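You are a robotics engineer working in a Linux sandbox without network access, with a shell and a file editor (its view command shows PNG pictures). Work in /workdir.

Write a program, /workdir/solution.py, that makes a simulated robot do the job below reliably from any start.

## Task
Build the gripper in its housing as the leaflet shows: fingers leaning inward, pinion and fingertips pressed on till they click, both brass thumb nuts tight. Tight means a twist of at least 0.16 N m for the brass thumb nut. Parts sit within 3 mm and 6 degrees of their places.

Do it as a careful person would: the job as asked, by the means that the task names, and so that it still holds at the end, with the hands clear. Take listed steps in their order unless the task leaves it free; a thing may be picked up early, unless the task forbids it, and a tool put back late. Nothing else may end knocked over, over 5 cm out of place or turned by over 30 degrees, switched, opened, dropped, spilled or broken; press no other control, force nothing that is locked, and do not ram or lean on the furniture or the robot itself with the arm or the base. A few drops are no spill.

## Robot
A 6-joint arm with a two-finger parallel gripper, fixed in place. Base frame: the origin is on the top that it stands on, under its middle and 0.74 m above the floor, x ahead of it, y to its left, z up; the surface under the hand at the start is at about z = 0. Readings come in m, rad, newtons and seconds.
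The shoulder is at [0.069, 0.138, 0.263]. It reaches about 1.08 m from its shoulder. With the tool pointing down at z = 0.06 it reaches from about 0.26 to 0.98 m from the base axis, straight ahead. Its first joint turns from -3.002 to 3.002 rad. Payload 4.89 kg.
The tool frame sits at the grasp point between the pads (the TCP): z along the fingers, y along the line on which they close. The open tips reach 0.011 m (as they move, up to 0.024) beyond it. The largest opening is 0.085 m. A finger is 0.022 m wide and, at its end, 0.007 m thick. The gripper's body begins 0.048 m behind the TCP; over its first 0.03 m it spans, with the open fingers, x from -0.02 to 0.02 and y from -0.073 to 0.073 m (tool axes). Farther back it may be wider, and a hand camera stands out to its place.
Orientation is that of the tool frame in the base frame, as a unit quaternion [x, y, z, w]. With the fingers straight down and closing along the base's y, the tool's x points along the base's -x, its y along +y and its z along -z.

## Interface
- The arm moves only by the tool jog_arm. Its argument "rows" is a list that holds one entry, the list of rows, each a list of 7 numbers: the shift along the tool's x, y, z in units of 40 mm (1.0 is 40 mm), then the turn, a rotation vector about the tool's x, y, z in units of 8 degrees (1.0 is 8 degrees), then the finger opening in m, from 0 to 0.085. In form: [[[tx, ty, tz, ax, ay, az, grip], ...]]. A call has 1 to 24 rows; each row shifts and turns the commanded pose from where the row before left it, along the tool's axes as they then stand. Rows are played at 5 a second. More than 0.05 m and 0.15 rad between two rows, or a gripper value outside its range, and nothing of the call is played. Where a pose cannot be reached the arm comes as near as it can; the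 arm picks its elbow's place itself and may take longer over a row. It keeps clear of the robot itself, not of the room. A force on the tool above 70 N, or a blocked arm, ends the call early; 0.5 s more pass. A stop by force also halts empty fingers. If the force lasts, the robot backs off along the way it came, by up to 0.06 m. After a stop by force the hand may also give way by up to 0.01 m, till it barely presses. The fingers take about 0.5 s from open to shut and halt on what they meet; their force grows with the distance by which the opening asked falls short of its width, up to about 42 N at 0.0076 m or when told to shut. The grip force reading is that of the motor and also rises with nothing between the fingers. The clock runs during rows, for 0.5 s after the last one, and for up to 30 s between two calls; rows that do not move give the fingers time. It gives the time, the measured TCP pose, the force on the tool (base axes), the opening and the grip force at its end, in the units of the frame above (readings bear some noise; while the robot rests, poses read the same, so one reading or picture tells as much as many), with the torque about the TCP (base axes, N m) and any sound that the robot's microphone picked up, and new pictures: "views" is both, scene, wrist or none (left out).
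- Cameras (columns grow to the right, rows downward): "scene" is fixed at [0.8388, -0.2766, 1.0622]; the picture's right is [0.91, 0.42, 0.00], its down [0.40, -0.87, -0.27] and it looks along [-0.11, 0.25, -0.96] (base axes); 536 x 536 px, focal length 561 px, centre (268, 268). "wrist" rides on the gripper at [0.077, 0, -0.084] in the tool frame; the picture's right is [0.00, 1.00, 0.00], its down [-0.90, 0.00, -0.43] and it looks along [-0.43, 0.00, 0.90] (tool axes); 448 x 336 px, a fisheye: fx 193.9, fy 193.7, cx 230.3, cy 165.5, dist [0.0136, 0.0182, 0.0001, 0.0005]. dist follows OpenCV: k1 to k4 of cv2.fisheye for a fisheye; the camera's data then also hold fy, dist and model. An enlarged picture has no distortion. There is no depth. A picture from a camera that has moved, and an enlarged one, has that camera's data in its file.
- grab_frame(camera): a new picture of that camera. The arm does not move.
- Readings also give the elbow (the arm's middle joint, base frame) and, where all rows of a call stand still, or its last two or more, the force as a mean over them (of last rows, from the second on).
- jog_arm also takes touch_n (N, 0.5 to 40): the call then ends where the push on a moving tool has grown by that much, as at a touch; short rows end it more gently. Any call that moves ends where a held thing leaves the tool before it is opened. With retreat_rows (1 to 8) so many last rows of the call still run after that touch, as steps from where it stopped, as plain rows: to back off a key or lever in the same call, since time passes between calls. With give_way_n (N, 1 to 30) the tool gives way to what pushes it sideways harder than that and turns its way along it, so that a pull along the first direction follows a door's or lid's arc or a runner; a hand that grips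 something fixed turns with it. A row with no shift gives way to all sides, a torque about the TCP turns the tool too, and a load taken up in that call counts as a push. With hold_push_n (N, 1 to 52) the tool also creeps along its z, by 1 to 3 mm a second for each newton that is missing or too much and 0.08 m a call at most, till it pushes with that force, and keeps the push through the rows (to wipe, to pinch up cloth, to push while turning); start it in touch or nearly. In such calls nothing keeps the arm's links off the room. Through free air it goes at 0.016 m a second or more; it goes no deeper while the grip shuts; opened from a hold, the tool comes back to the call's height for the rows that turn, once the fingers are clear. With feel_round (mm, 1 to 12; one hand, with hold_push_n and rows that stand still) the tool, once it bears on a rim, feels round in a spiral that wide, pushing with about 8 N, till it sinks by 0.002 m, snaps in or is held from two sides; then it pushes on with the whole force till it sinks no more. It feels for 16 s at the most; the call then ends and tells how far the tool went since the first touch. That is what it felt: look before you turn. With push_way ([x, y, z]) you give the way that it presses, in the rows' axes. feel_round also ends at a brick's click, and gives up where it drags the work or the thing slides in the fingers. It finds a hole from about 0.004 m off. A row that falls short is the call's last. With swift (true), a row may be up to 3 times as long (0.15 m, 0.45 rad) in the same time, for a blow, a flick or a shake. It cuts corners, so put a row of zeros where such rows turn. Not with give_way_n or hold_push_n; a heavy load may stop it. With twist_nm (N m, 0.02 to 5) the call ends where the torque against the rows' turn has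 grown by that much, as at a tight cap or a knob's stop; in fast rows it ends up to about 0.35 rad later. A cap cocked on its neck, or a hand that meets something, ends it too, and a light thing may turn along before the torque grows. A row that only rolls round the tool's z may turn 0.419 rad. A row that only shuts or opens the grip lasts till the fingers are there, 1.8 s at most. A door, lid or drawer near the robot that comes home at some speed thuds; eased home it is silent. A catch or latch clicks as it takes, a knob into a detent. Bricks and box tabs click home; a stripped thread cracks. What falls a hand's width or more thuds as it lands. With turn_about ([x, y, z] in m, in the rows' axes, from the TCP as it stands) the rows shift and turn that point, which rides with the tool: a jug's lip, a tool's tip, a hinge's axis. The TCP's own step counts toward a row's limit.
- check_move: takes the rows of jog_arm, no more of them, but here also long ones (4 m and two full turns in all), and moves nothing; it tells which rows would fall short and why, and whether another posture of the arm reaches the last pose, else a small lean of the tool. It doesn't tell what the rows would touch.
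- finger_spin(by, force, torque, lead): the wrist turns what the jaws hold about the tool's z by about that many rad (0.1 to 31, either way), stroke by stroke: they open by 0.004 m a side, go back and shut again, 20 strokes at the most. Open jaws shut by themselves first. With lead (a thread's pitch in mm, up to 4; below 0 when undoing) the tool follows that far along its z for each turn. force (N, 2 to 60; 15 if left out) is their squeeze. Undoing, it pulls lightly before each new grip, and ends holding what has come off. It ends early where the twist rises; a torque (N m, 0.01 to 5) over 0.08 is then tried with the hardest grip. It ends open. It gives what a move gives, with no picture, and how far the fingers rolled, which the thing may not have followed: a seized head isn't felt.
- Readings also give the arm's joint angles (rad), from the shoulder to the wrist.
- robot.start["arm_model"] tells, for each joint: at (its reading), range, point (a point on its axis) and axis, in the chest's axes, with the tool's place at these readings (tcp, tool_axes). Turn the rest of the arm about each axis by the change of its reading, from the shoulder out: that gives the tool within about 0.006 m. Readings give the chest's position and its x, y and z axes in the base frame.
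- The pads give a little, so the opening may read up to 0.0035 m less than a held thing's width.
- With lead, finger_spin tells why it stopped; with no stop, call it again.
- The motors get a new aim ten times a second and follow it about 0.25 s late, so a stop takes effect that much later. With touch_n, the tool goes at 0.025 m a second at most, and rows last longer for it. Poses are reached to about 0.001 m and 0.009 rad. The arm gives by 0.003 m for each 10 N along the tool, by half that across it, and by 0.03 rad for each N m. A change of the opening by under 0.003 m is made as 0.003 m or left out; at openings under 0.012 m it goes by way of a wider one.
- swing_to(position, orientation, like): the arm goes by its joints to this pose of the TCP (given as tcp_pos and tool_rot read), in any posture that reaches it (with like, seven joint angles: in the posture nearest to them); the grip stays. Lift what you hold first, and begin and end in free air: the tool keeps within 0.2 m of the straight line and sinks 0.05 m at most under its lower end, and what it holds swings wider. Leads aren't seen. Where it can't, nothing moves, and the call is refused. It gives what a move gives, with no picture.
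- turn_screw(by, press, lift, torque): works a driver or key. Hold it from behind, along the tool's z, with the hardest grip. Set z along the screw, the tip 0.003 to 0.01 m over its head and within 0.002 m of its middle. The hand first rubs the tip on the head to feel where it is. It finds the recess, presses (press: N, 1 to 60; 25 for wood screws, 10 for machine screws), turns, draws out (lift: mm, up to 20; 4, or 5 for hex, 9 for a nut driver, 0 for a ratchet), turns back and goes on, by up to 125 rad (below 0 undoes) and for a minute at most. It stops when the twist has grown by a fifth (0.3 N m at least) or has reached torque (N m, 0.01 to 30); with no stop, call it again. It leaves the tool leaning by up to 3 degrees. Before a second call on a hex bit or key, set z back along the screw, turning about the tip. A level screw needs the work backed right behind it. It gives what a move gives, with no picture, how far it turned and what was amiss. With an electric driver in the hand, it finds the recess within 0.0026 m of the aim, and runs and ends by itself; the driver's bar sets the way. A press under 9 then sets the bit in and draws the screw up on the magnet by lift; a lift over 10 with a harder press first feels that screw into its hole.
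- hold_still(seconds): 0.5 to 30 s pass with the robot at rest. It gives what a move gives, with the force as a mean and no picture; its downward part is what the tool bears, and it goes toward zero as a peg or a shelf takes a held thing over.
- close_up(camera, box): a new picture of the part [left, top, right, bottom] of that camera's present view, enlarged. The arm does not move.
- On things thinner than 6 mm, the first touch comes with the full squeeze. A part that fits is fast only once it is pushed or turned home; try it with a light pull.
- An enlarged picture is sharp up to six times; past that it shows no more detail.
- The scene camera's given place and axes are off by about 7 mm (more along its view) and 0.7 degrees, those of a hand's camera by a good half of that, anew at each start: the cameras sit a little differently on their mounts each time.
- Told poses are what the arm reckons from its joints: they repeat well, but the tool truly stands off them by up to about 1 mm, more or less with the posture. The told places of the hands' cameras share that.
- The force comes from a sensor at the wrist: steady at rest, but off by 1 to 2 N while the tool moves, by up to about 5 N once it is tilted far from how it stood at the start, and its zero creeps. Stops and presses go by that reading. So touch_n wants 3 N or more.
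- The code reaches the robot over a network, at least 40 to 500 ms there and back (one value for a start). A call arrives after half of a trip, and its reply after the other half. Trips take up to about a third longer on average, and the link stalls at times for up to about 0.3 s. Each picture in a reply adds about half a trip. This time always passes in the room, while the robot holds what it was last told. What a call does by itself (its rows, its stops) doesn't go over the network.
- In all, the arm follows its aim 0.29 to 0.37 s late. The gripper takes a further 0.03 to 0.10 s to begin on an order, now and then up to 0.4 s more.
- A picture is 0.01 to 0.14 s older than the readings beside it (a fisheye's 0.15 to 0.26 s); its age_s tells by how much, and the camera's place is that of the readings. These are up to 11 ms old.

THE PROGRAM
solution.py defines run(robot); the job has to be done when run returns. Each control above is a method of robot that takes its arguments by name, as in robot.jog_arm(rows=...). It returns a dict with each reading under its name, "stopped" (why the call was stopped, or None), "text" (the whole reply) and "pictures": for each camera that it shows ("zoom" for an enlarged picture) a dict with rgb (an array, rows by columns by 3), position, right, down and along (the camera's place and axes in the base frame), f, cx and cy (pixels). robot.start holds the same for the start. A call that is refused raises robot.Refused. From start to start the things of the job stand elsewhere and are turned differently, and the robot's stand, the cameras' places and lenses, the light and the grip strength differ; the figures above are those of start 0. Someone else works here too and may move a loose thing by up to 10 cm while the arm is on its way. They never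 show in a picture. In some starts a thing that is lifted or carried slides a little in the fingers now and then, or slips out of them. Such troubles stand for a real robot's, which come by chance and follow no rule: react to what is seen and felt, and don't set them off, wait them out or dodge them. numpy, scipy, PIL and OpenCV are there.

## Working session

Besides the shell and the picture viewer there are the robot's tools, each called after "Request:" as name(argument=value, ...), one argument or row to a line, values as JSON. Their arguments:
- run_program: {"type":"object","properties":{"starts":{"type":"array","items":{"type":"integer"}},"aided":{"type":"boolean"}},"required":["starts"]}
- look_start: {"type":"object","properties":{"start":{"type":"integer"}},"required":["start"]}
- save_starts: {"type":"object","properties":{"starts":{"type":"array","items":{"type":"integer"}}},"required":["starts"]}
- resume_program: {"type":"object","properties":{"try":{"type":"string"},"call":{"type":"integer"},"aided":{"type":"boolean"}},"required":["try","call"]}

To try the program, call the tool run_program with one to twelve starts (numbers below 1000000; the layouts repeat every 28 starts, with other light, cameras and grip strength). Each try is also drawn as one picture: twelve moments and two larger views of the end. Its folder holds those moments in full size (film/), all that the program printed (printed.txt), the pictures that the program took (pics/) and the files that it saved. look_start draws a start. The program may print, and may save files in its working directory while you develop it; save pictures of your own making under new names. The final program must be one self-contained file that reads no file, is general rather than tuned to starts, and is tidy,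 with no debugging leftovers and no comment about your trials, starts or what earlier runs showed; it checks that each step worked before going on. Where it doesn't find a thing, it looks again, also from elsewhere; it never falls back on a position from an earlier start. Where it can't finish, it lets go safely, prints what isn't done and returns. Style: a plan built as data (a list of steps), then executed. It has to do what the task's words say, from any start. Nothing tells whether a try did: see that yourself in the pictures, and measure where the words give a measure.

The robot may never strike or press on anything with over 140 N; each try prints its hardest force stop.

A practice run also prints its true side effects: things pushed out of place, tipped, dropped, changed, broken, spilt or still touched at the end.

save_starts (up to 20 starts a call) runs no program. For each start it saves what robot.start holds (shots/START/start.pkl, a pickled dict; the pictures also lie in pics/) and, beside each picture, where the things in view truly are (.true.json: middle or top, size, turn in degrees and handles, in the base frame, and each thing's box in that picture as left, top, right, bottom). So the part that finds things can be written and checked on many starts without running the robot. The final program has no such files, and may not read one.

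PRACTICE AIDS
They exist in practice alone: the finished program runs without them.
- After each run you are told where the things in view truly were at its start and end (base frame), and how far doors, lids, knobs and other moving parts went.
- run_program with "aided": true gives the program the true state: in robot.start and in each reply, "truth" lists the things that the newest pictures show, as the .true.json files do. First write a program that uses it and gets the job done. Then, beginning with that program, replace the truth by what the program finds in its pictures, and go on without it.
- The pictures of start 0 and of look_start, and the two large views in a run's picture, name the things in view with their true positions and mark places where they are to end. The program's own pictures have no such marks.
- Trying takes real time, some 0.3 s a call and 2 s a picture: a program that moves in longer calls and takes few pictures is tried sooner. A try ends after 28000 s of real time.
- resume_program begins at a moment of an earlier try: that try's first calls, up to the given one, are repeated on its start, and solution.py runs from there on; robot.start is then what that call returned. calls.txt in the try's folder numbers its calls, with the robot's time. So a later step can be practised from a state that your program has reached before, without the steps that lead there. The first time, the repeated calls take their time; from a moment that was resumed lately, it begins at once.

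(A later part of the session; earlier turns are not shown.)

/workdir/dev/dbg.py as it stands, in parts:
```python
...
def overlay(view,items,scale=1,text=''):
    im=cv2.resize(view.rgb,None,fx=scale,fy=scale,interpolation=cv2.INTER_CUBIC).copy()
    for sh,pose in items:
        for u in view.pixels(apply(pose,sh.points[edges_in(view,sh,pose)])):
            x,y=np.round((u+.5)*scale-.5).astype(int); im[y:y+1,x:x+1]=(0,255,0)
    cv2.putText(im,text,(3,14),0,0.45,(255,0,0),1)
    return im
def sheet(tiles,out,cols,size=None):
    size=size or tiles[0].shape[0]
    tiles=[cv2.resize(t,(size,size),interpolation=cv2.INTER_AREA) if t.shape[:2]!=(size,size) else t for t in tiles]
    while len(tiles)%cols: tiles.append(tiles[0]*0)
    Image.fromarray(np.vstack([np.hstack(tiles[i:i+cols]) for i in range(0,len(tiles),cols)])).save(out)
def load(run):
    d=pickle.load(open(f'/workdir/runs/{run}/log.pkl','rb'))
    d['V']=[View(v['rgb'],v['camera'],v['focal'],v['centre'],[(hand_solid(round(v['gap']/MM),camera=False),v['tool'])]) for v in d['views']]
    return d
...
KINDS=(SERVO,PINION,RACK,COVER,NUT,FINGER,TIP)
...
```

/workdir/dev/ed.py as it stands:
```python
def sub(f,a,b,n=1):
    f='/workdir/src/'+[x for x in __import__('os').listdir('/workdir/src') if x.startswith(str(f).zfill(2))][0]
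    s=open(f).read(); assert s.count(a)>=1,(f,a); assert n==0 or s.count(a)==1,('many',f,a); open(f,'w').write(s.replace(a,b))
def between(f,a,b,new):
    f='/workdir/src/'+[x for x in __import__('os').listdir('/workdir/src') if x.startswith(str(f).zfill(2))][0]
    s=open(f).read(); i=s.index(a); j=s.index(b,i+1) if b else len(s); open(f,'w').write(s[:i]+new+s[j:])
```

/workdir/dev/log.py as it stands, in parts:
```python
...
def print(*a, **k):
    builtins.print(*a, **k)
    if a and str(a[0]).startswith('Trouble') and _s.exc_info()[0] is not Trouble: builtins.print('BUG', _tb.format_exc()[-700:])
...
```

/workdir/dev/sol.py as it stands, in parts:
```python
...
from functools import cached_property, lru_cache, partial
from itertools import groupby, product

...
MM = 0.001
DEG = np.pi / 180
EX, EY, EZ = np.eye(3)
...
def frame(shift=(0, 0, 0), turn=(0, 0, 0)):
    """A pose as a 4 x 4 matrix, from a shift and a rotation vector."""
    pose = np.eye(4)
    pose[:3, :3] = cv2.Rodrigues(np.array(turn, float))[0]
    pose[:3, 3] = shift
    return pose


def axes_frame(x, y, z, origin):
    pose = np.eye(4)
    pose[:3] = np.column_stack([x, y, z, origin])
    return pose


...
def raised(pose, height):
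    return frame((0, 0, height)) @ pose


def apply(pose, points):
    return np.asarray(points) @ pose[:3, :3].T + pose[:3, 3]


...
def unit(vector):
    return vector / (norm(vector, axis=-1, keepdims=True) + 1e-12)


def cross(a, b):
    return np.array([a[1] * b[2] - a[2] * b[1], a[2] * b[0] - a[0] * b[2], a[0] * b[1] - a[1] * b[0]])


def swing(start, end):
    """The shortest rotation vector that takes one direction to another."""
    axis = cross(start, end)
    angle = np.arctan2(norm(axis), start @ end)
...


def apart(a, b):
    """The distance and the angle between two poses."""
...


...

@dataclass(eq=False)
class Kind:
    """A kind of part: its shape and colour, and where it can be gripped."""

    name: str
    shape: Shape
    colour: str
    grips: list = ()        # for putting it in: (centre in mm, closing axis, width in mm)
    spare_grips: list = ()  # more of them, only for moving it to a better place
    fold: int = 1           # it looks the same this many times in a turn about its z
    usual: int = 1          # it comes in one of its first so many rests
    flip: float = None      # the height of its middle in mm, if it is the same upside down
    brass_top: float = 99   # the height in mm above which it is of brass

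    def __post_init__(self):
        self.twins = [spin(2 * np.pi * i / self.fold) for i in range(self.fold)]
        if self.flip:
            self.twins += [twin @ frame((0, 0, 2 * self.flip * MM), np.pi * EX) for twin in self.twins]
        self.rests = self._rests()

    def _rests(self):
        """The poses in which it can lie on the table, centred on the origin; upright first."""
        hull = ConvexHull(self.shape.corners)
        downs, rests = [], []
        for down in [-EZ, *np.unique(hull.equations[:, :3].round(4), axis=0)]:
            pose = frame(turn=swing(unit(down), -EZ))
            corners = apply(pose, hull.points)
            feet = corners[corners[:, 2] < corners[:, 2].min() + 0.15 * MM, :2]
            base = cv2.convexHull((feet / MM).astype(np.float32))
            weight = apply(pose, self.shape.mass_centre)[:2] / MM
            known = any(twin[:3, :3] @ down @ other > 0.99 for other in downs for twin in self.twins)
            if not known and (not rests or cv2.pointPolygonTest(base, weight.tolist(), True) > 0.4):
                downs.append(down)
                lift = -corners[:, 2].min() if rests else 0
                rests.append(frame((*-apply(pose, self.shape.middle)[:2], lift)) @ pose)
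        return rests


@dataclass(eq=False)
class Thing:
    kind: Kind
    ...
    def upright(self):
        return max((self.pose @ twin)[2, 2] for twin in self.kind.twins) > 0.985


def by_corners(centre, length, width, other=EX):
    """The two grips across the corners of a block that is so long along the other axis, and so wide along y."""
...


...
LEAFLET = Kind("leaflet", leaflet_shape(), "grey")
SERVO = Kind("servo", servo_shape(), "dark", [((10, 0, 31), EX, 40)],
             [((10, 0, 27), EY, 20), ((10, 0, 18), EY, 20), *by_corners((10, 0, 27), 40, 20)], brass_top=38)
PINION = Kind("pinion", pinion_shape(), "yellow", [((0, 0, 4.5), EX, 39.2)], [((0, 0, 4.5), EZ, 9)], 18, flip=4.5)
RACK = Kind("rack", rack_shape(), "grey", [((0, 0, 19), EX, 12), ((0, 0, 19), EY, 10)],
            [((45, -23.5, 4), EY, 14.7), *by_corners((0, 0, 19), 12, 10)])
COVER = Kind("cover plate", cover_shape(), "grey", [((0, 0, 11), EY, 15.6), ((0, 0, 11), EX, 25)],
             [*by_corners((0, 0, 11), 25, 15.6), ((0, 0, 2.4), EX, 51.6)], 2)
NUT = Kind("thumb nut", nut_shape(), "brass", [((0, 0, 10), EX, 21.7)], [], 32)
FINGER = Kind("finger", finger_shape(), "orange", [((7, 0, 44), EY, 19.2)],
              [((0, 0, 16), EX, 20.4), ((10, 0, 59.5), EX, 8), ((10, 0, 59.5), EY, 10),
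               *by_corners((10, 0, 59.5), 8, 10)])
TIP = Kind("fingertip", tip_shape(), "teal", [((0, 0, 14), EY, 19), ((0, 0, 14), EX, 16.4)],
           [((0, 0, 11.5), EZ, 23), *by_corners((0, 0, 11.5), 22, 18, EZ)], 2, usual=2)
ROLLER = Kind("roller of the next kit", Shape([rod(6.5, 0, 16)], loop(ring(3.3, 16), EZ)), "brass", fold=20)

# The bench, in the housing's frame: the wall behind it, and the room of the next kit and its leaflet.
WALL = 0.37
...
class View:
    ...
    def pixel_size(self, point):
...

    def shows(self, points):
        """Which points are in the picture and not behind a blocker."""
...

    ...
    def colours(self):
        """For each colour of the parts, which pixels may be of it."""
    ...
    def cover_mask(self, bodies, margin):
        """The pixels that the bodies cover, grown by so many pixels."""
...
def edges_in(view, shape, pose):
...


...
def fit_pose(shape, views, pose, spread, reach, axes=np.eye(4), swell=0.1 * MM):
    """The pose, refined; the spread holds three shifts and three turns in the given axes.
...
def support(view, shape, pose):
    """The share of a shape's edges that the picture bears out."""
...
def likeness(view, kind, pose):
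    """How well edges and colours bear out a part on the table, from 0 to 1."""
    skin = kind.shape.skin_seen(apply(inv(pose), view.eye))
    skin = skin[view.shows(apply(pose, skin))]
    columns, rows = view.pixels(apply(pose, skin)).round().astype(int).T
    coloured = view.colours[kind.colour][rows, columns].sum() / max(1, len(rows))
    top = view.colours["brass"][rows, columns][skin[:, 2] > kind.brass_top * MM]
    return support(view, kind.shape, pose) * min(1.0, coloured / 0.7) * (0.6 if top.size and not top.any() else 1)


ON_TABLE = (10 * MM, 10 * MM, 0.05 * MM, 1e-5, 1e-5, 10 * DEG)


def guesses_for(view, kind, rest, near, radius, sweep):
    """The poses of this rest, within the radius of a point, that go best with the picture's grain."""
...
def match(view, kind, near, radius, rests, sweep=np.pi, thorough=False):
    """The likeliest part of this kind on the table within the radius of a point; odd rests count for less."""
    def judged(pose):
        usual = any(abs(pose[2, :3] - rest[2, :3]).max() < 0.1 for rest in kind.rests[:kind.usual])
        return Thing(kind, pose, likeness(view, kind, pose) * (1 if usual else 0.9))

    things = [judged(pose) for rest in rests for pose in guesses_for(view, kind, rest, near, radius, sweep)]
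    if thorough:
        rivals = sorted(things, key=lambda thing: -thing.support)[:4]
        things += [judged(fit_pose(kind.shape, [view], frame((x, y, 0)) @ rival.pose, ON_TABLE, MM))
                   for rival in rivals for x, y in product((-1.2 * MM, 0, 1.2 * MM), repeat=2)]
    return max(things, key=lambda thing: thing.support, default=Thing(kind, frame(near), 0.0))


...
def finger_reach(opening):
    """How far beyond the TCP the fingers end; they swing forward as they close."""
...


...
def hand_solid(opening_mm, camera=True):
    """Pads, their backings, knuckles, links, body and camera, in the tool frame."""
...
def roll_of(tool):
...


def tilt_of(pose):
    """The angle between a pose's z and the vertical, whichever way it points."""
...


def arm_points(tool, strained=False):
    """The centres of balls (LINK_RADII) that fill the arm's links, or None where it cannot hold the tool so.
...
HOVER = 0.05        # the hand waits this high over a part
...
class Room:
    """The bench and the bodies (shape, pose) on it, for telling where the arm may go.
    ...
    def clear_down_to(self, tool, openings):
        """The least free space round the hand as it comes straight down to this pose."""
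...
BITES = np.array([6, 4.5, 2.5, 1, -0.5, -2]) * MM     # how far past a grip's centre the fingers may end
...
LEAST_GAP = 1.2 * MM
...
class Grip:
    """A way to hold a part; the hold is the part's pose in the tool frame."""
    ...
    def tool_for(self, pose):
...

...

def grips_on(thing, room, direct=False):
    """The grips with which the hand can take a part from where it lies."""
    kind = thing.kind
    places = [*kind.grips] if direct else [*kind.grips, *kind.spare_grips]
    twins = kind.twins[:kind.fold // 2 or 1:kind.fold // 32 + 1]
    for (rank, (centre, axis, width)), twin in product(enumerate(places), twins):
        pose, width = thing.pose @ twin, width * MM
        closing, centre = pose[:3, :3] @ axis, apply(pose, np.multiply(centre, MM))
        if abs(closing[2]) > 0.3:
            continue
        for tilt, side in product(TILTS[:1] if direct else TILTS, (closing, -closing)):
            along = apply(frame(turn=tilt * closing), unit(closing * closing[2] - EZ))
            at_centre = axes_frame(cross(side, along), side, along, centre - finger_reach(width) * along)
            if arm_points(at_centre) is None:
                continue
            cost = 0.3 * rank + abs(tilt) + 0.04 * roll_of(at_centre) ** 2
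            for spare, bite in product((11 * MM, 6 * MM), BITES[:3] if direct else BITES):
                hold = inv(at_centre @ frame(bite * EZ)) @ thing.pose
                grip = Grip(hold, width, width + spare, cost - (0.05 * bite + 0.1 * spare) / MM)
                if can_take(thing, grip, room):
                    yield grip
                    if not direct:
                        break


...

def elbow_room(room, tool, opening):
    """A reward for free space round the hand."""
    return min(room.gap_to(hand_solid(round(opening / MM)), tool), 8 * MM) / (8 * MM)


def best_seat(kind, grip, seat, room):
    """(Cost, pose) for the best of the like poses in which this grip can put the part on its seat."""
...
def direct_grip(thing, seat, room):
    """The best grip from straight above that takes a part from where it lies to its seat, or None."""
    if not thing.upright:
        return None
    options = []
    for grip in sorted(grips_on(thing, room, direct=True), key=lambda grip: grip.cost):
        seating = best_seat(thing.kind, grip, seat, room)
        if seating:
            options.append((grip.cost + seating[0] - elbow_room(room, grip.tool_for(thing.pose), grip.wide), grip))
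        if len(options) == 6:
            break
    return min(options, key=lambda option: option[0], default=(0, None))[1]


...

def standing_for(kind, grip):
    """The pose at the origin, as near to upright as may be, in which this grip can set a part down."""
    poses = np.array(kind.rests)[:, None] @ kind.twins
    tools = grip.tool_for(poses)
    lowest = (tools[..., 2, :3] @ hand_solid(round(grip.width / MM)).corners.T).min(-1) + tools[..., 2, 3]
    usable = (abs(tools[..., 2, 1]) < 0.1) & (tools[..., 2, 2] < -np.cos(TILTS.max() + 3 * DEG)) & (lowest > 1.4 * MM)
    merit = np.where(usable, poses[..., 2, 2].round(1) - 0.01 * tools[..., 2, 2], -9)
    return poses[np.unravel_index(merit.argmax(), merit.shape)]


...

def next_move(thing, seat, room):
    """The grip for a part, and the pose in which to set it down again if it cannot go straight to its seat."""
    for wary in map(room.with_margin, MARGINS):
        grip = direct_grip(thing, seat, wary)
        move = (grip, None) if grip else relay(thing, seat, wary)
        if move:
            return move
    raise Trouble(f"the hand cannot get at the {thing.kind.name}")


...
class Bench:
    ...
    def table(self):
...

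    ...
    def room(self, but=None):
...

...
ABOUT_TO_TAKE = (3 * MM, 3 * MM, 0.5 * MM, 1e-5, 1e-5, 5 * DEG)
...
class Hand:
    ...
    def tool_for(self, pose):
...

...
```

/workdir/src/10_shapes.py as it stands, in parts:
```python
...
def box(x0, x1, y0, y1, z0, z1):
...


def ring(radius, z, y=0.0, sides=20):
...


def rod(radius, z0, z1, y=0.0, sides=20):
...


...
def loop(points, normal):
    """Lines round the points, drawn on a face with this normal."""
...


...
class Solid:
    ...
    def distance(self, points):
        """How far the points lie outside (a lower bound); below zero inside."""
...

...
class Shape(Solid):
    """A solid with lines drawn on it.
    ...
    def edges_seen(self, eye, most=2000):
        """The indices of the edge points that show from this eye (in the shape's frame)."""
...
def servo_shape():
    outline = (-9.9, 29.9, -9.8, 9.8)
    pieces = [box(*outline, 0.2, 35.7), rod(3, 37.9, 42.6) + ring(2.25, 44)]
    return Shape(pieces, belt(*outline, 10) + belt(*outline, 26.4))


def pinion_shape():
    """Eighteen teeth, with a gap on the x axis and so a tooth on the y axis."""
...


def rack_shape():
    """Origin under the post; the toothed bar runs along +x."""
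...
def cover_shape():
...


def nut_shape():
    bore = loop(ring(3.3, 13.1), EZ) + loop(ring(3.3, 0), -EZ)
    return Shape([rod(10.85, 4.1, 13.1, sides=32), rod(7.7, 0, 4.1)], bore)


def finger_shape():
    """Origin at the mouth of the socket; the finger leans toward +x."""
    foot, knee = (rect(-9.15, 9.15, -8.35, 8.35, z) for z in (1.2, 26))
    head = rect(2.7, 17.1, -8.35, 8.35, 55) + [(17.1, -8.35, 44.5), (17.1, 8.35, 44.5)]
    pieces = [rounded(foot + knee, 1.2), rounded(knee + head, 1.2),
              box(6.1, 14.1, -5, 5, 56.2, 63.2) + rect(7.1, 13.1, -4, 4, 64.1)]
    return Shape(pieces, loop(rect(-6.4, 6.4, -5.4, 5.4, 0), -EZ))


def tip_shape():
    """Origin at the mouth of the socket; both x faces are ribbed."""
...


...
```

View /tmp/m1.png

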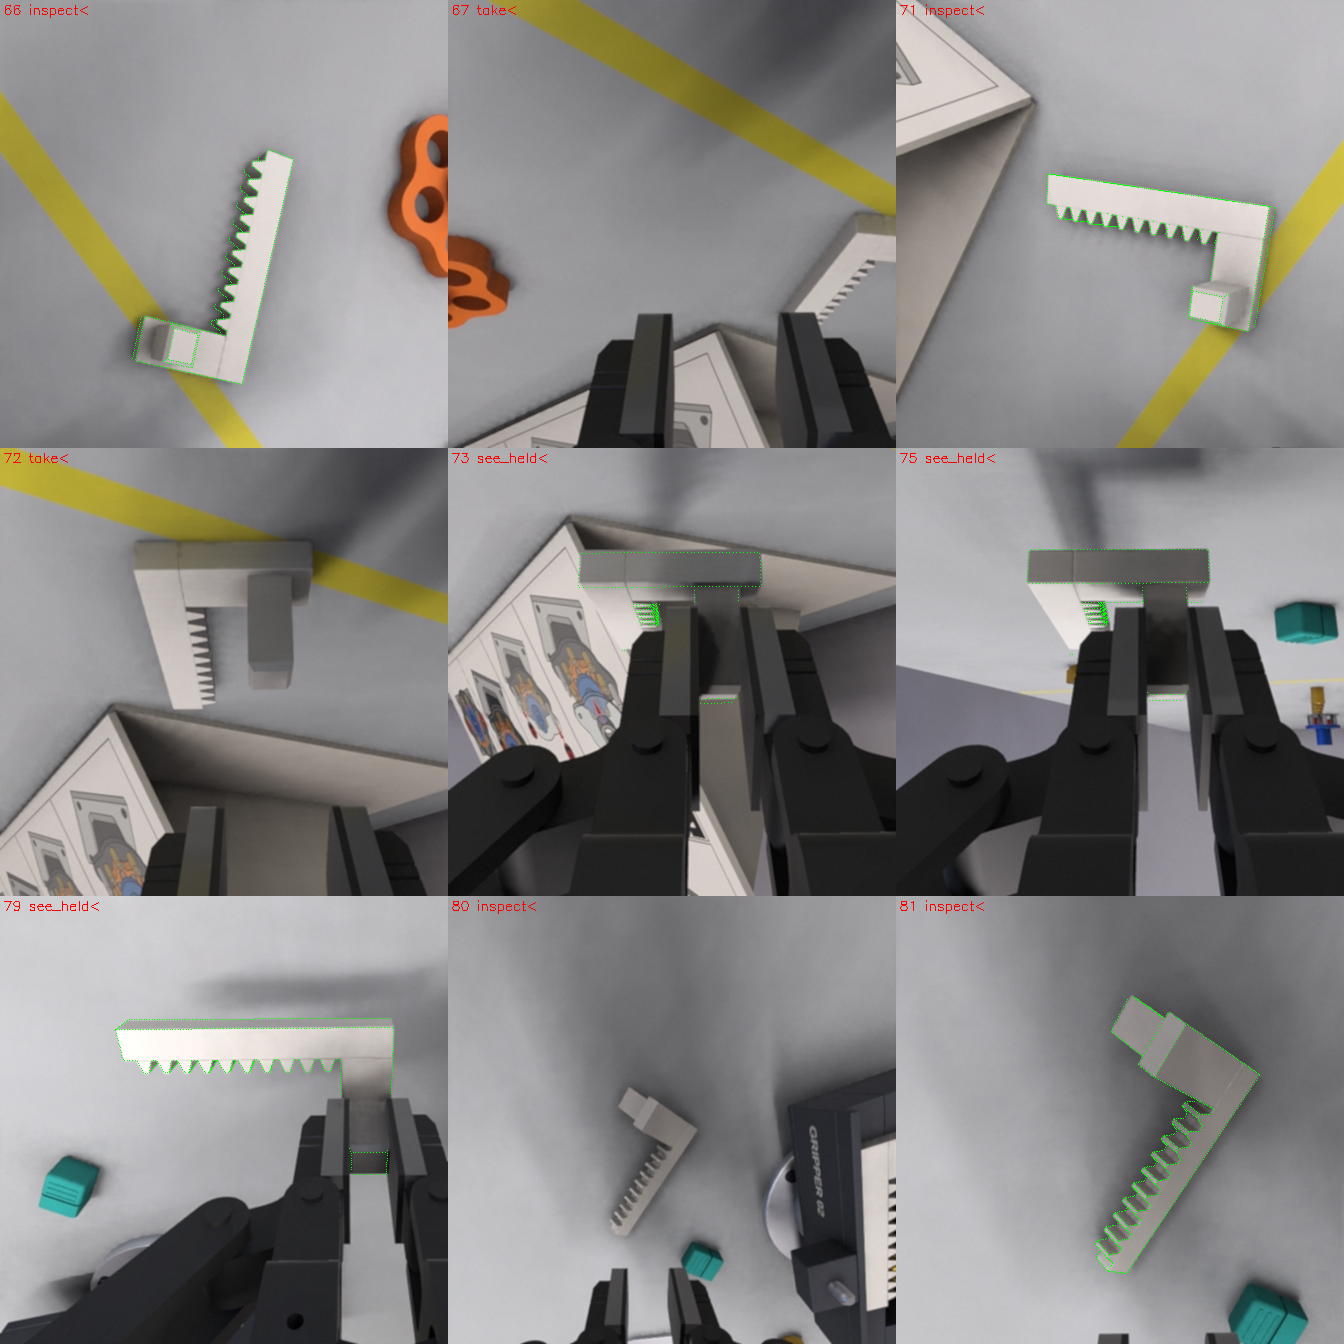

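View /tmp/m.png

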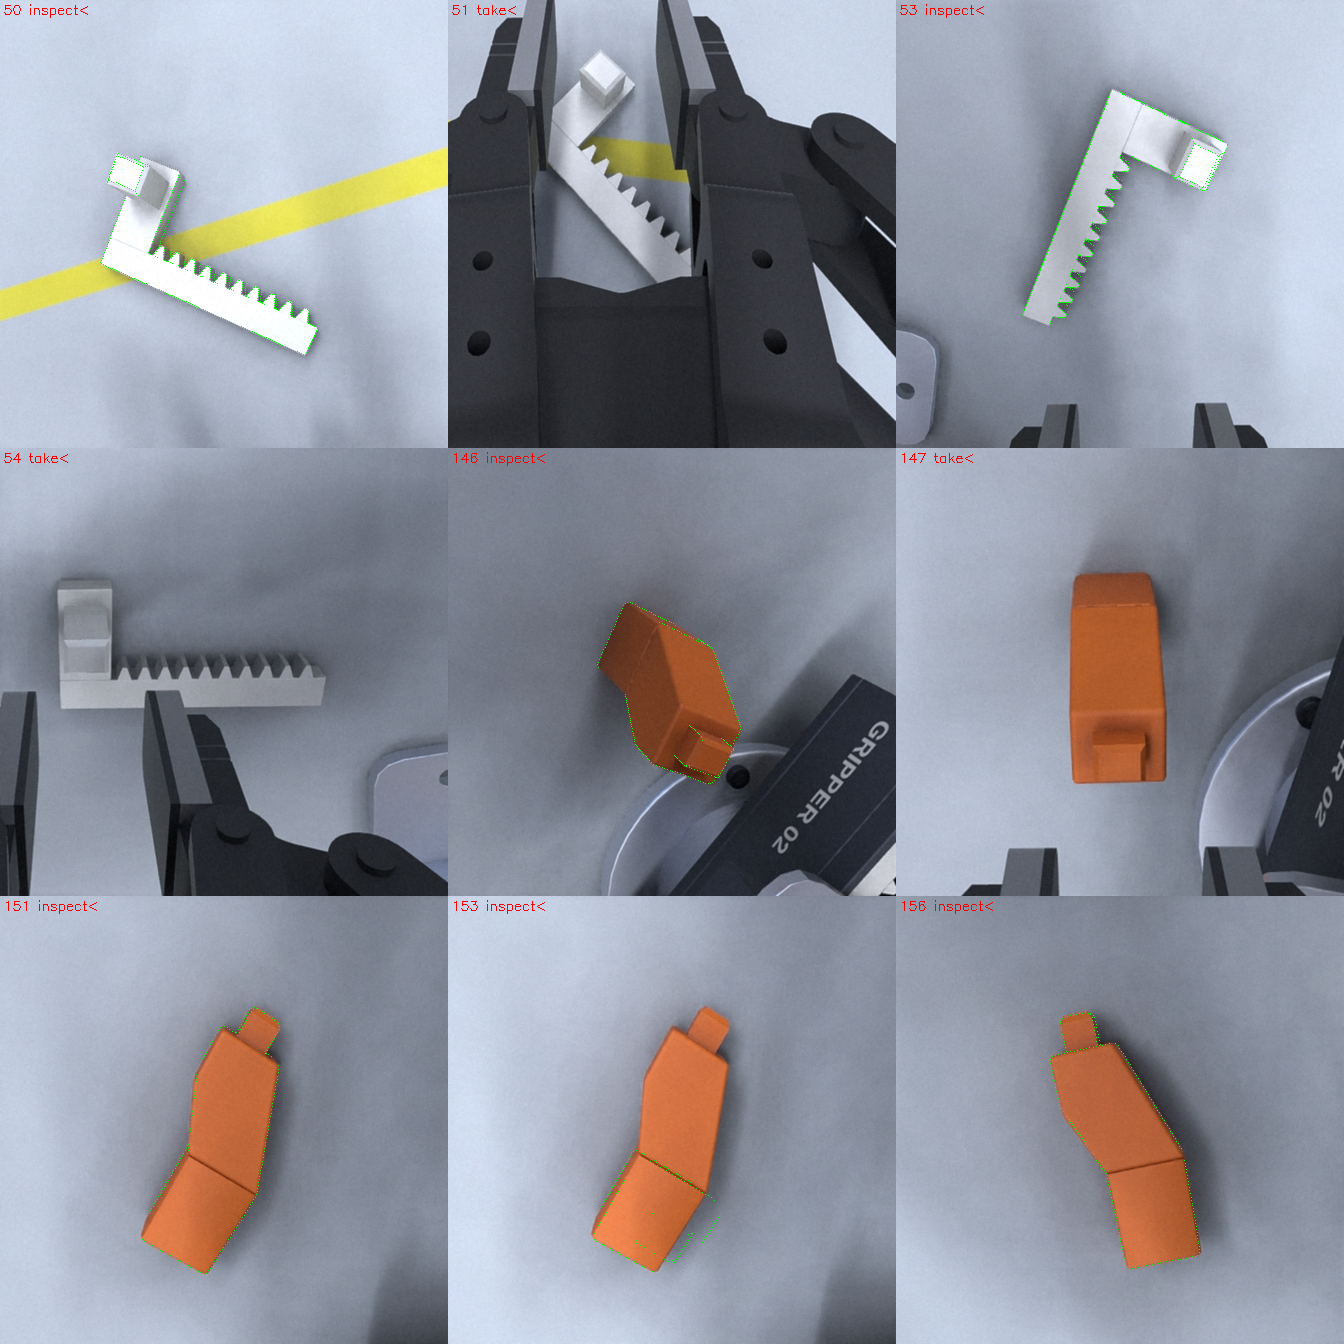

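```bash
cd /workdir/dev && cat > t21.py <<'E'
from dbg import *
for k in KINDS:
    print(k.name,'com',(k.shape.mass_centre/MM).round(1))
    for r in k.rests:
        c=apply(r,k.shape.corners); feet=c[c[:,2]<c[:,2].min()+0.15*MM,:2]; base=cv2.convexHull((feet/MM).astype(np.float32)); w=apply(r,k.shape.mass_centre)/MM
        m=cv2.pointPolygonTest(base,w[:2].tolist(),True); print('   up',r[2,:3].round(2),'h %.1f margin %.1f tip %.0f'%(w[2],m,np.degrees(np.arctan2(m,w[2]))))
d=load('030_start51')
for i,j in ((50,51),(53,54),(56,57)):
    p=d['views'][i]['found'][1]; v=d['V'][j]; sh=RACK.shape
    q=fit_pose(sh,[d['V'][i],v],p,ABOUT_TO_TAKE,1.5*MM); q2=fit_pose(sh,[v],p,ABOUT_TO_TAKE,3*MM)
    f=sh.edges_seen(apply(inv(q),v.eye),900)
    print(j,support(v,sh,q),support(v,sh,q2),v.shows(apply(q,sh.points[f])).mean(),(q2-p)[:3,3]/MM,(q-p)[:3,3]/MM)
m=d['views'][147]; p=d['views'][146]['found'][1]; t=inv(p)@raised(m['tool'],-HOVER); print(t[:3,3]/MM,t[:3,2],t[:3,1],apply(t,finger_reach(.01)*EZ)/MM,m['gap'])
E
timeout 200 python t21.py; grep -n housing ../runs/030_start*/full.txt | cut -c1-150
```

```text
servo com [ 9.9  0.  18.1]
   up [0. 0. 1.] h 18.1 margin 9.8 tip 28
   up [1. 0. 0.] h 19.8 margin 9.8 tip 26
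   up [ 0.74  0.   -0.68] h 26.5 margin 0.5 tip 1
   up [0. 1. 0.] h 9.8 margin 17.6 tip 61
   up [ 0. -1.  0.] h 9.8 margin 17.6 tip 61
   up [-0.29  0.   -0.96] h 22.6 margin 5.5 tip 14
   up [-1.  0.  0.] h 20.0 margin 9.8 tip 26
pinion com [0.  0.  4.5]
   up [0. 0. 1.] h 4.5 margin 19.6 tip 77
   up [1. 0. 0.] h 19.6 margin 2.9 tip 8
   up [0.98 0.17 0.  ] h 19.9 margin 0.5 tip 2
rack com [ 18.6 -14.8   7.8]
   up [0. 0. 1.] h 7.8 margin 16.1 tip 64
   up [ 1.    0.   -0.09] h 26.6 margin 2.1 tip 4
   up [ 0.    0.67 -0.75] h 11.0 margin 11.8 tip 47
   up [-0.38 -0.89 -0.24] h 18.2 margin 4.1 tip 13
cover plate com [0.  0.  3.7]
   up [0. 0. 1.] h 3.7 margin 25.9 tip 82
   up [1. 0. 0.] h 25.9 margin 1.3 tip 3
   up [0. 1. 0.] h 56.9 margin 1.3 tip 1
   up [-0.  0. -1.] h 13.4 margin 7.8 tip 30
thumb nut com [-0.  -0.   7.4]
   up [0. 0. 1.] h 7.4 margin 7.6 tip 46
   up [1.  0.1 0. ] h 10.8 margin 1.1 tip 6
   up [0.79 0.08 0.61] h 10.6 margin 0.8 tip 4
   up [-0.  0. -1.] h 5.7 margin 10.8 tip 62
finger com [ 3.5 -0.  29. ]
   up [0. 0. 1.] h 29.0 margin 5.6 tip 11
   up [ 0.93  0.   -0.38] h 11.7 margin 8.0 tip 34
   up [0. 1. 0.] h 9.6 margin 10.6 tip 48
   up [ 0. -1.  0.] h 9.6 margin 10.6 tip 48
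   up [-0.98  0.    0.18] h 11.8 margin 8.4 tip 35
fingertip com [-0.  -0.  11.6]
   up [0. 0. 1.] h 11.6 margin 7.7 tip 34
   up [1. 0. 0.] h 8.2 margin 1.1 tip 8
   up [0. 1. 0.] h 9.5 margin 1.1 tip 7
   up [-0.  0. -1.] h 11.3 margin 6.6 tip 30
51 0.20938628158844766 0.7214285714285714 0.4467741935483871 [0.4  0.44 0.03] [0.02 0.01 0.01]
54 0.25602027883396705 0.7902010050251256 0.9704797047970479 [ 1.01 -0.06  0.06] [ 0.13 -0.01  0.61]
57 0.8767605633802817 0.8767605633802817 1.0 [-0.07  0.01  0.18] [-0.06 -0.    0.16]
[ 9.32  0.64 82.51] [ 0.  0. -1.] [0.01 1.   0.  ] [ 9.41  0.73 58.32] 0.0208
../runs/030_start28/full.txt:1:housing [759.28 -20.06  -0.21  -0.01   0.01   0.32] mount [ 0.2  -2.09  5.45  0.17  0.19 -0.25]
../runs/030_start39/full.txt:1:housing [ 594.9  -481.07   -0.48    0.01    0.01  -44.69] mount [-5.05  0.99 -4.08  0.11 -0.2   0.33]
../runs/030_start45/full.txt:1:housing [ 651.01  325.4    -0.04   -0.01   -0.   -135.37] mount [ 2.66 -1.04  2.09  0.17 -0.29  0.3 ]
../runs/030_start51/full.txt:1:housing [ 709.9  -169.34    1.03   -0.01    0.01   -0.31] mount [-3.11  0.84 -6.11  0.11 -0.22  0.81]
```

```bash
cd /workdir/dev && cat > t21.py <<'E'
from dbg import *
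d=load('030_start28'); z=d['H'][2,3]
def nut(r0,r1,h,R=10.85,H=13.1):
    bore = loop(ring(3.3, H), EZ) + loop(ring(3.3, 0), -EZ)
    return Shape([rod(R, h, H, sides=32), ring(r0,0,sides=32)+ring(r1,h,sides=32)], bore+loop(ring(r0,0,sides=32),-EZ)+loop(ring(r1,h,sides=32),-EZ))
V=[d['V'][i] for i in (138,139,141,145)]
for r0,r1,h in [(7.7,10.2,4.1),(7.5,10.2,4.1),(7.9,10.2,4.1),(7.7,10,4.1),(7.7,10.4,4.1),(7.7,9.8,4.1),(7.7,10.2,3.7),(7.7,10.2,4.5)]:
    k=Kind('n',nut(r0,r1,h),'brass',fold=32); ud=[r for r in k.rests if r[2,2]<-0.9]
    R=[match(v,k,np.array([.8535,-.325,z]),0.012,ud,thorough=True) for v in V]
    U=[match(v,k,np.array([.8535,-.325,z]),0.012,k.rests[:1],thorough=True) for v in V]
    W=[match(d['V'][i],k,np.array([.9125,-.172,z]),0.012,rr,thorough=True) for i in (119,120) for rr in (k.rests[:1],ud)]
    print(r0,r1,h,np.round([r.support/.9 for r in R],2),np.round([r.support for r in U],2),np.round([r.support for r in W],2))
    if (r0,r1,h)==(7.7,10.2,4.1): sheet([overlay(v,[t.body],2) for v,t in zip(V,R)],'/tmp/m.png',2,700)
E
timeout 400 python t21.py
```

```text
7.7 10.2 4.1 [0.64 0.64 0.57 0.6 ] [0.7  0.53 0.59 0.54] [0.85 0.34 0.8  0.29]
7.5 10.2 4.1 [0.57 0.58 0.54 0.55] [0.7  0.53 0.59 0.54] [0.85 0.34 0.8  0.28]
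7.9 10.2 4.1 [0.88 0.87 0.84 0.84] [0.7  0.53 0.59 0.54] [0.85 0.31 0.8  0.29]
7.7 10 4.1 [0.74 0.71 0.63 0.67] [0.7  0.53 0.59 0.54] [0.85 0.34 0.8  0.28]
7.7 10.4 4.1 [0.68 0.67 0.62 0.65] [0.7  0.53 0.59 0.54] [0.85 0.29 0.8  0.28]
7.7 9.8 4.1 [0.7  0.66 0.55 0.6 ] [0.7  0.53 0.59 0.54] [0.85 0.34 0.8  0.28]
7.7 10.2 3.7 [0.74 0.75 0.55 0.7 ] [0.66 0.45 0.55 0.49] [0.85 0.35 0.82 0.29]
7.7 10.2 4.5 [0.67 0.65 0.62 0.61] [0.74 0.57 0.56 0.58] [0.86 0.29 0.81 0.29]
```

View /tmp/m.png

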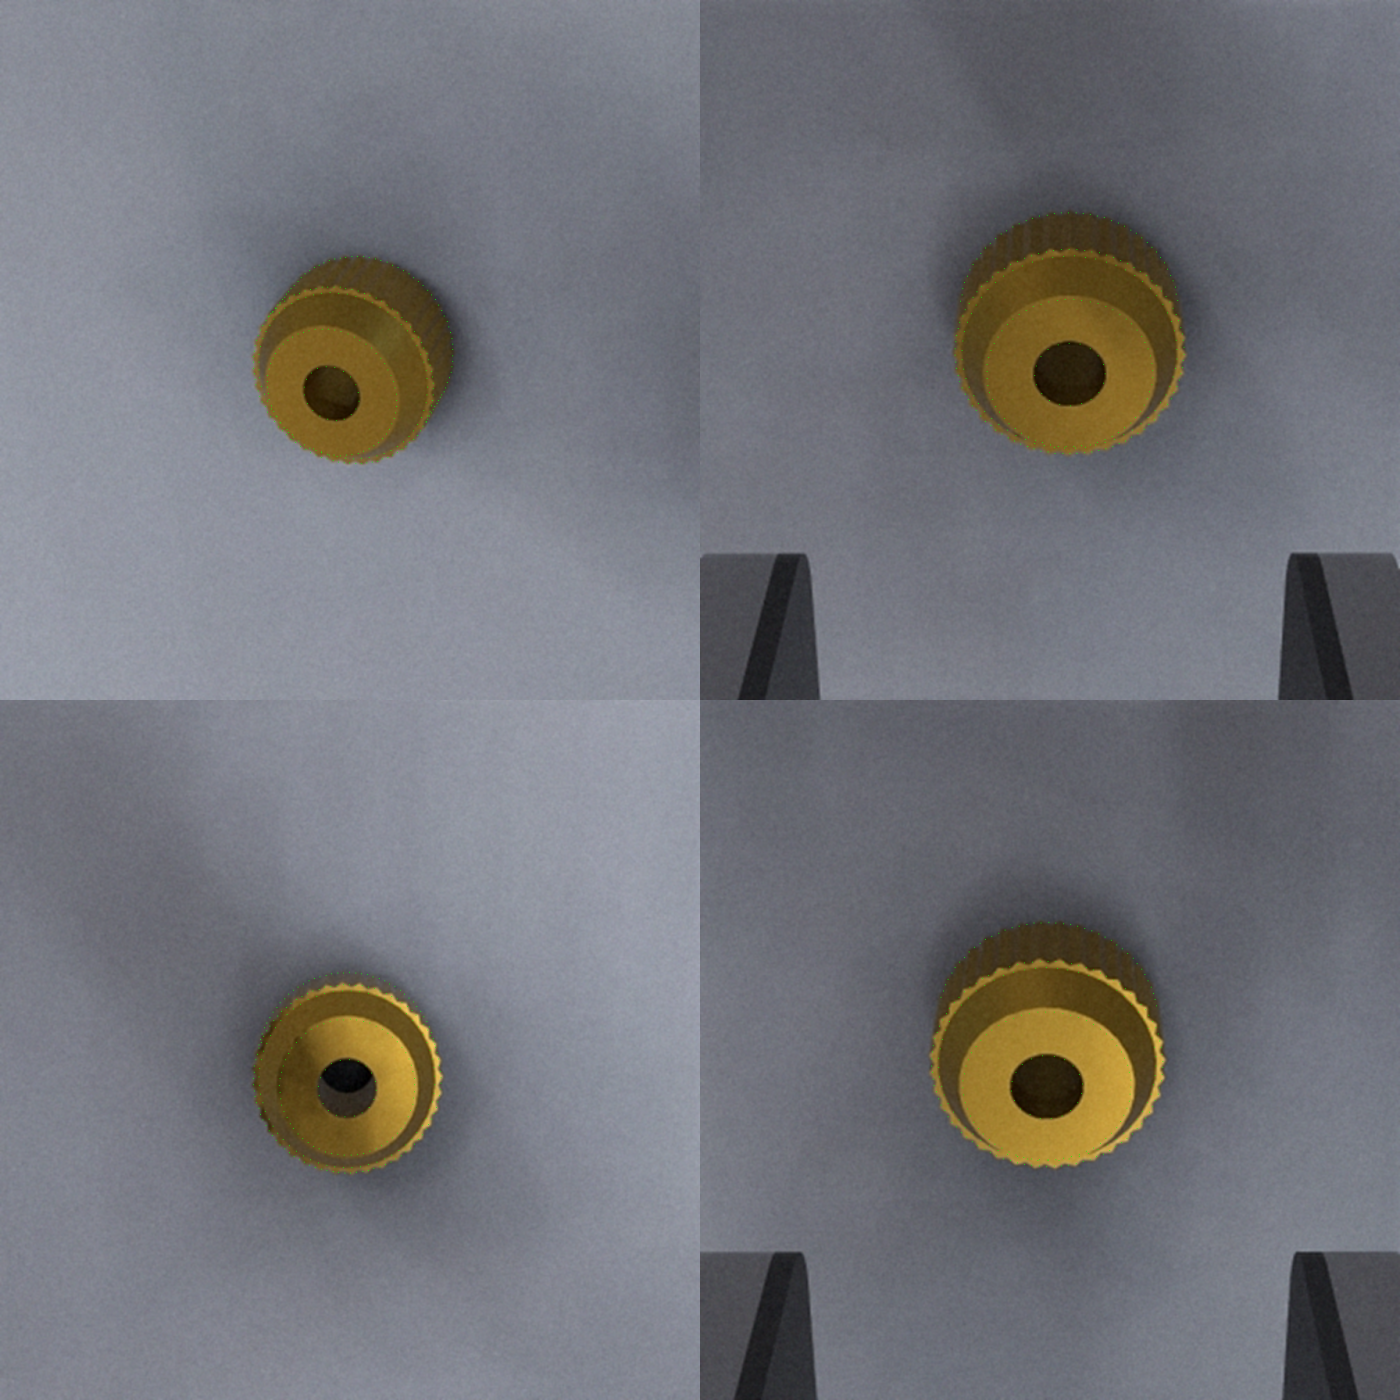

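```bash
cd /workdir/dev && python - <<'E'
from ed import *
between(10,'def nut_shape','def finger_shape','''def nut_shape():
    bore = loop(ring(3.3, 13.1), EZ) + loop(ring(3.3, 0), -EZ)
    return Shape([rod(10.85, 4, 13.1, sides=32), ring(8, 0, sides=32) + ring(10, 4, sides=32)],
                 bore + loop(ring(10, 4), -EZ))


''')
sub(10,'box(*outline, 0.2, 35.7)','box(*outline, 0, 35.7)')
between(20,'        self.rests = self._rests()','@dataclass(eq=False)\nclass Thing','''        self.hull = ConvexHull(self.shape.corners)
        self.outmost = self.hull.points[self.hull.vertices]
        self.rests = []     # the poses in which it can lie on the table, upright first
        for down in [-EZ, *np.unique(self.hull.equations[:, :3].round(4), axis=0)]:
            rest = self.on_table(frame(turn=swing(unit(down), -EZ)))
            if self.is_steady(rest) and not any(self.lies_like(rest, other) for other in self.rests):
                self.rests.append(rest)

    def on_table(self, pose):
        """The part turned as in the pose, touching the table, with its middle over the origin."""
        return frame(-np.r_[apply(pose, self.shape.middle)[:2], apply(pose, self.outmost)[:, 2].min()]) @ pose

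    def is_steady(self, pose):
        corners, weight = apply(pose, self.outmost) / MM, apply(pose, self.shape.mass_centre) / MM
        base = cv2.convexHull(corners[corners[:, 2] < 0.15, :2].astype(np.float32))
        return cv2.pointPolygonTest(base, weight[:2].tolist(), True) > 0.06 * weight[2]

    def lies_like(self, pose, other):
        return (pose @ self.twins)[:, 2, :3].dot(other[2, :3]).max() > 0.985

    @lru_cache(maxsize=None)
    def tips_into(self, up):
        """For a part let go with this direction of its own up: the rest that it surely takes, and its new up."""
        ups = (np.array(self.rests)[:, None] @ self.twins)[..., 2, :3]
        rest, twin = np.unravel_index((ups @ up).argmax(), ups.shape[:2])
        way = unit(np.linspace(ups[rest, twin], up + 0.15 * unit(up - ups[rest, twin]), 6))
        heights = (way @ (self.shape.mass_centre - self.outmost).T).max(1)
        return (rest, ups[rest, twin]) if np.diff(heights).min() > -0.05 * MM else None


''')
sub(20,'''        return max((self.pose @ twin)[2, 2] for twin in self.kind.twins) > 0.985
''','''        return self.kind.lies_like(self.pose, self.kind.rests[0])
''')
between(20,'SERVO = Kind','ROLLER =','''SERVO = Kind("servo", servo_shape(), "dark", [((10, 0, 31), EX, 40)],
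             [((10, 0, 27), EY, 20), ((10, 0, 18), EY, 20), ((10, 0, 18), EX, 40), *by_corners((10, 0, 27), 40, 20)],
             brass_top=38)
PINION = Kind("pinion", pinion_shape(), "yellow", [((0, 0, 4.5), EX, 39.2)], [], 18, flip=4.5)
RACK = Kind("rack", rack_shape(), "grey", [((0, 0, 19), EX, 12), ((0, 0, 19), EY, 10)],
            [((45, -23.5, 4), EY, 14.7), ((0, 2, 4), EX, 16), ((0, -10.5, 4), EY, 41), ((45, -25, 4), EZ, 8.1),
             *by_corners((0, 0, 19), 12, 10)])
COVER = Kind("cover plate", cover_shape(), "grey", [((0, 0, 11), EY, 15.6), ((0, 0, 11), EX, 25)],
             [*by_corners((0, 0, 11), 25, 15.6), *(((0, y, 2.4), EX, 51.6) for y in (0, 35, -35))], 2)
NUT = Kind("thumb nut", nut_shape(), "brass", [((0, 0, 10), EX, 21.7)], [((0, 0, 7.5), EX, 21.7)], 32)
FINGER = Kind("finger", finger_shape(), "orange", [((7, 0, 44), EY, 19.2)],
              [((2, 0, 28), EY, 19.2), *(((0, y, 14), EX, 20.4) for y in (0, 4, -4)), ((8, 0, 32), EZ, 64),
               ((10, 0, 59.5), EX, 8), ((10, 0, 59.5), EY, 10), *by_corners((10, 0, 59.5), 8, 10)])
TIP = Kind("fingertip", tip_shape(), "teal", [((0, 0, 14), EY, 19), ((0, 0, 14), EX, 16.4)],
           [((0, 0, 11.5), EZ, 23), *by_corners((0, 0, 11.5), 22, 18, EZ)], 2, usual=2)
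''')
sub(30,'''        usual = any(abs(pose[2, :3] - rest[2, :3]).max() < 0.1 for rest in kind.rests[:kind.usual])
''','''        usual = any(kind.lies_like(pose, rest) for rest in kind.rests[:kind.usual])
''')
sub(30,'''    top = view.colours["brass"][rows, columns][skin[:, 2] > kind.brass_top * MM]
    return support(view, kind.shape, pose) * min(1.0, coloured / 0.7) * (0.6 if top.size and not top.any() else 1)
''','''    top = view.colours["brass"][rows, columns][skin[:, 2] > kind.brass_top * MM]
    share = min(1.0, coloured / 0.7) * (0.6 if top.size and not top.any() else 1)
    if kind.colour in ("orange", "teal"):   # nothing else near the part is likely to be of its colour
        margin = int(1.5 * MM / view.pixel_size(pose[:3, 3])) + 1
        fringe = view.cover_mask([(kind.shape, pose)], 2 * margin) & ~view.cover_mask([(kind.shape, pose)], margin)
        share *= max(0.6, 1 - 1.5 * (view.colours[kind.colour] & fringe).sum() / max(1, fringe.sum()))
    return share * support(view, kind.shape, pose)
''')
sub(30,'''    things = [judged(pose) for rest in rests for pose in guesses_for(view, kind, rest, near, radius, sweep)]
    if thorough:
        rivals = sorted(things, key=lambda thing: -thing.support)[:4]
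''','''    def merit(thing):   # a pose that accounts for more edges is the likelier one
        return thing.support * len(edges_in(view, kind.shape, thing.pose)) ** 0.2

    things = [judged(pose) for rest in rests for pose in guesses_for(view, kind, rest, near, radius, sweep)]
    if thorough:
        rivals = sorted(things, key=merit)[-4:]
''')
sub(30,'''    return max(things, key=lambda thing: thing.support, default=Thing(kind, frame(near), 0.0))''','''    return max(things, key=merit, default=Thing(kind, frame(near), 0.0))''')
sub(0,'from itertools import groupby, product','from itertools import batched, groupby, islice, product')
between(65,'BITES =','STAGES','''BITES = np.array([6, 4.5, 2.5, 1]) * MM         # how far past a grip's centre the fingers may end
OFFSETS = np.array([0, 3, -3, 6, -6]) * MM      # and how far off their middle it may lie
TILTS = np.array([0, 15, -15, 25, -25, 35, -35, 45, -45, 55, -55, 65, -65]) * DEG
LEANING_TOOLS = np.array([frame(turn=(np.pi + tilt) * EY) for tilt in np.arange(-65, 66, 5) * DEG])
''')
between(65,'def grips_on(','def elbow_room','''def grips_on(thing, table, direct=False):
    """The grips on a part as it lies that are in the arm's reach and keep the hand off the table."""
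    kind = thing.kind
    places = [*kind.grips] if direct else [*kind.grips, *kind.spare_grips]
    twins = kind.twins[:kind.fold // 2 or 1:kind.fold // 16 + 1 - direct * (kind.fold > 16)]
    shifts = [(0, bite) for bite in BITES[:3]] if direct else list(product(OFFSETS, BITES))
    for (rank, (centre, axis, width)), twin in product(enumerate(places), twins):
        pose, width = thing.pose @ twin, width * MM
        closing, centre = pose[:3, :3] @ axis, apply(pose, np.multiply(centre, MM))
        if abs(closing[2]) > 0.45:
            continue
        for tilt, side in product(TILTS[:1] if direct else TILTS, (closing, -closing)):
            along = apply(frame(turn=tilt * closing), unit(closing * closing[2] - EZ))
            tool = axes_frame(cross(side, along), side, along, centre - finger_reach(width) * along)
            if arm_points(tool) is None:
                continue
            height = apply(tool, hand_solid(round(width / MM)).corners)[:, 2].min() - table
            cost = 0.3 * min(rank, 3) + abs(tilt) + 3 * abs(closing[2]) + 0.04 * roll_of(tool) ** 2
            for offset, bite in shifts:
                if height + tool[2, :3] @ (offset, 0, bite) > 1.8 * MM:
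                    hold = inv(tool @ frame((offset, 0, bite))) @ thing.pose
                    for spare in (11 * MM, 6 * MM):
                        yield Grip(hold, width, width + spare, cost + 40 * abs(offset) - 70 * bite - 100 * spare)


def can_take(thing, grip, room):
    """Whether the hand can come down round the part without touching it or anything else."""
    tool = grip.tool_for(thing.pose)
    if any(distance < 8 * MM and angle < 8 * DEG for distance, angle in (apart(tool, bad) for bad in room.barred)):
        return False
    for height, opening in ((0, grip.loose), (0.01, grip.wide), (0.025, grip.wide)):
        cloud = apply(inv(raised(tool, height)) @ thing.pose, thing.kind.shape.cloud)
        if hand_solid(round(opening / MM)).distance(cloud).min() < MM:
            return False
    return room.clear_down_to(tool, [grip.wide]) >= LEAST_GAP


''')
sub(65,'''    for grip in sorted(grips_on(thing, room, direct=True), key=lambda grip: grip.cost):
        seating = best_seat(thing.kind, grip, seat, room)
''','''    for grip in sorted(grips_on(thing, room.table, direct=True), key=lambda grip: grip.cost):
        seating = can_take(thing, grip, room) and best_seat(thing.kind, grip, seat, room)
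''')
between(65,'def standing_for(','def next_move','''@dataclass
class WayDown:
    """A way to set a held part on the table, at the origin. Let go, it may still tip over into its rest."""

    pose: np.ndarray
    rest: int
    tipping: np.ndarray
    cost: float

    def at(self, spot, yaw):
        turn = frame(spot, yaw * EZ)
        return replace(self, pose=turn @ self.pose, tipping=turn[:3, :3] @ self.tipping)

    def outcome(self, kind):
        """The part as it will lie."""
        middle = apply(self.pose, kind.shape.middle)
        below = np.r_[middle[:2], apply(self.pose, kind.outmost)[:, 2].min()]
        return Thing(kind, frame(below) @ kind.on_table(frame(turn=self.tipping) @ self.pose))


def ways_down(kind, grip):
    """The ways in which this grip can set a part down, with the fingers side by side and clear of the table."""
    poses = LEANING_TOOLS @ grip.hold
    hand = (LEANING_TOOLS[:, 2, :3] @ hand_solid(round(grip.width / MM)).corners.T).min(1)
    part = (poses[:, 2, :3] @ kind.outmost.T).min(1) + poses[:, 2, 3]
    for tool, pose in compress(zip(LEANING_TOOLS, poses), hand - part > 1.6 * MM):
        fall = kind.tips_into(tuple(pose[2, :3].round(2)))
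        if fall:
            yield pose, fall[0], fall[1], 2 * tilt_of(tool) + 6 * np.arccos(min(1, pose[2, :3] @ fall[1]))


@lru_cache
def moves_to_upright(kind):
    """For each rest, how often the part has to be taken and set down before it stands upright."""
    bare, leads = Room(frame((0.6, 0.3, 0)), []), [set() for _ in kind.rests]
    for rest, reached in zip(kind.rests[1:], leads[1:]):
        thing = Thing(kind, frame((0.6, 0, 0)) @ rest)
        for grip in grips_on(thing, 0):
            more = {way[1] for way in ways_down(kind, grip)} - reached
            if more and can_take(thing, grip, bare):
                reached |= more
    moves = [0] + [9] * len(leads[1:])
    for _ in leads:
        moves = [min([own, *(moves[rest] + 1 for rest in reached)]) for own, reached in zip(moves, leads)]
    return moves


''')
E
```

```text
(no output)
```

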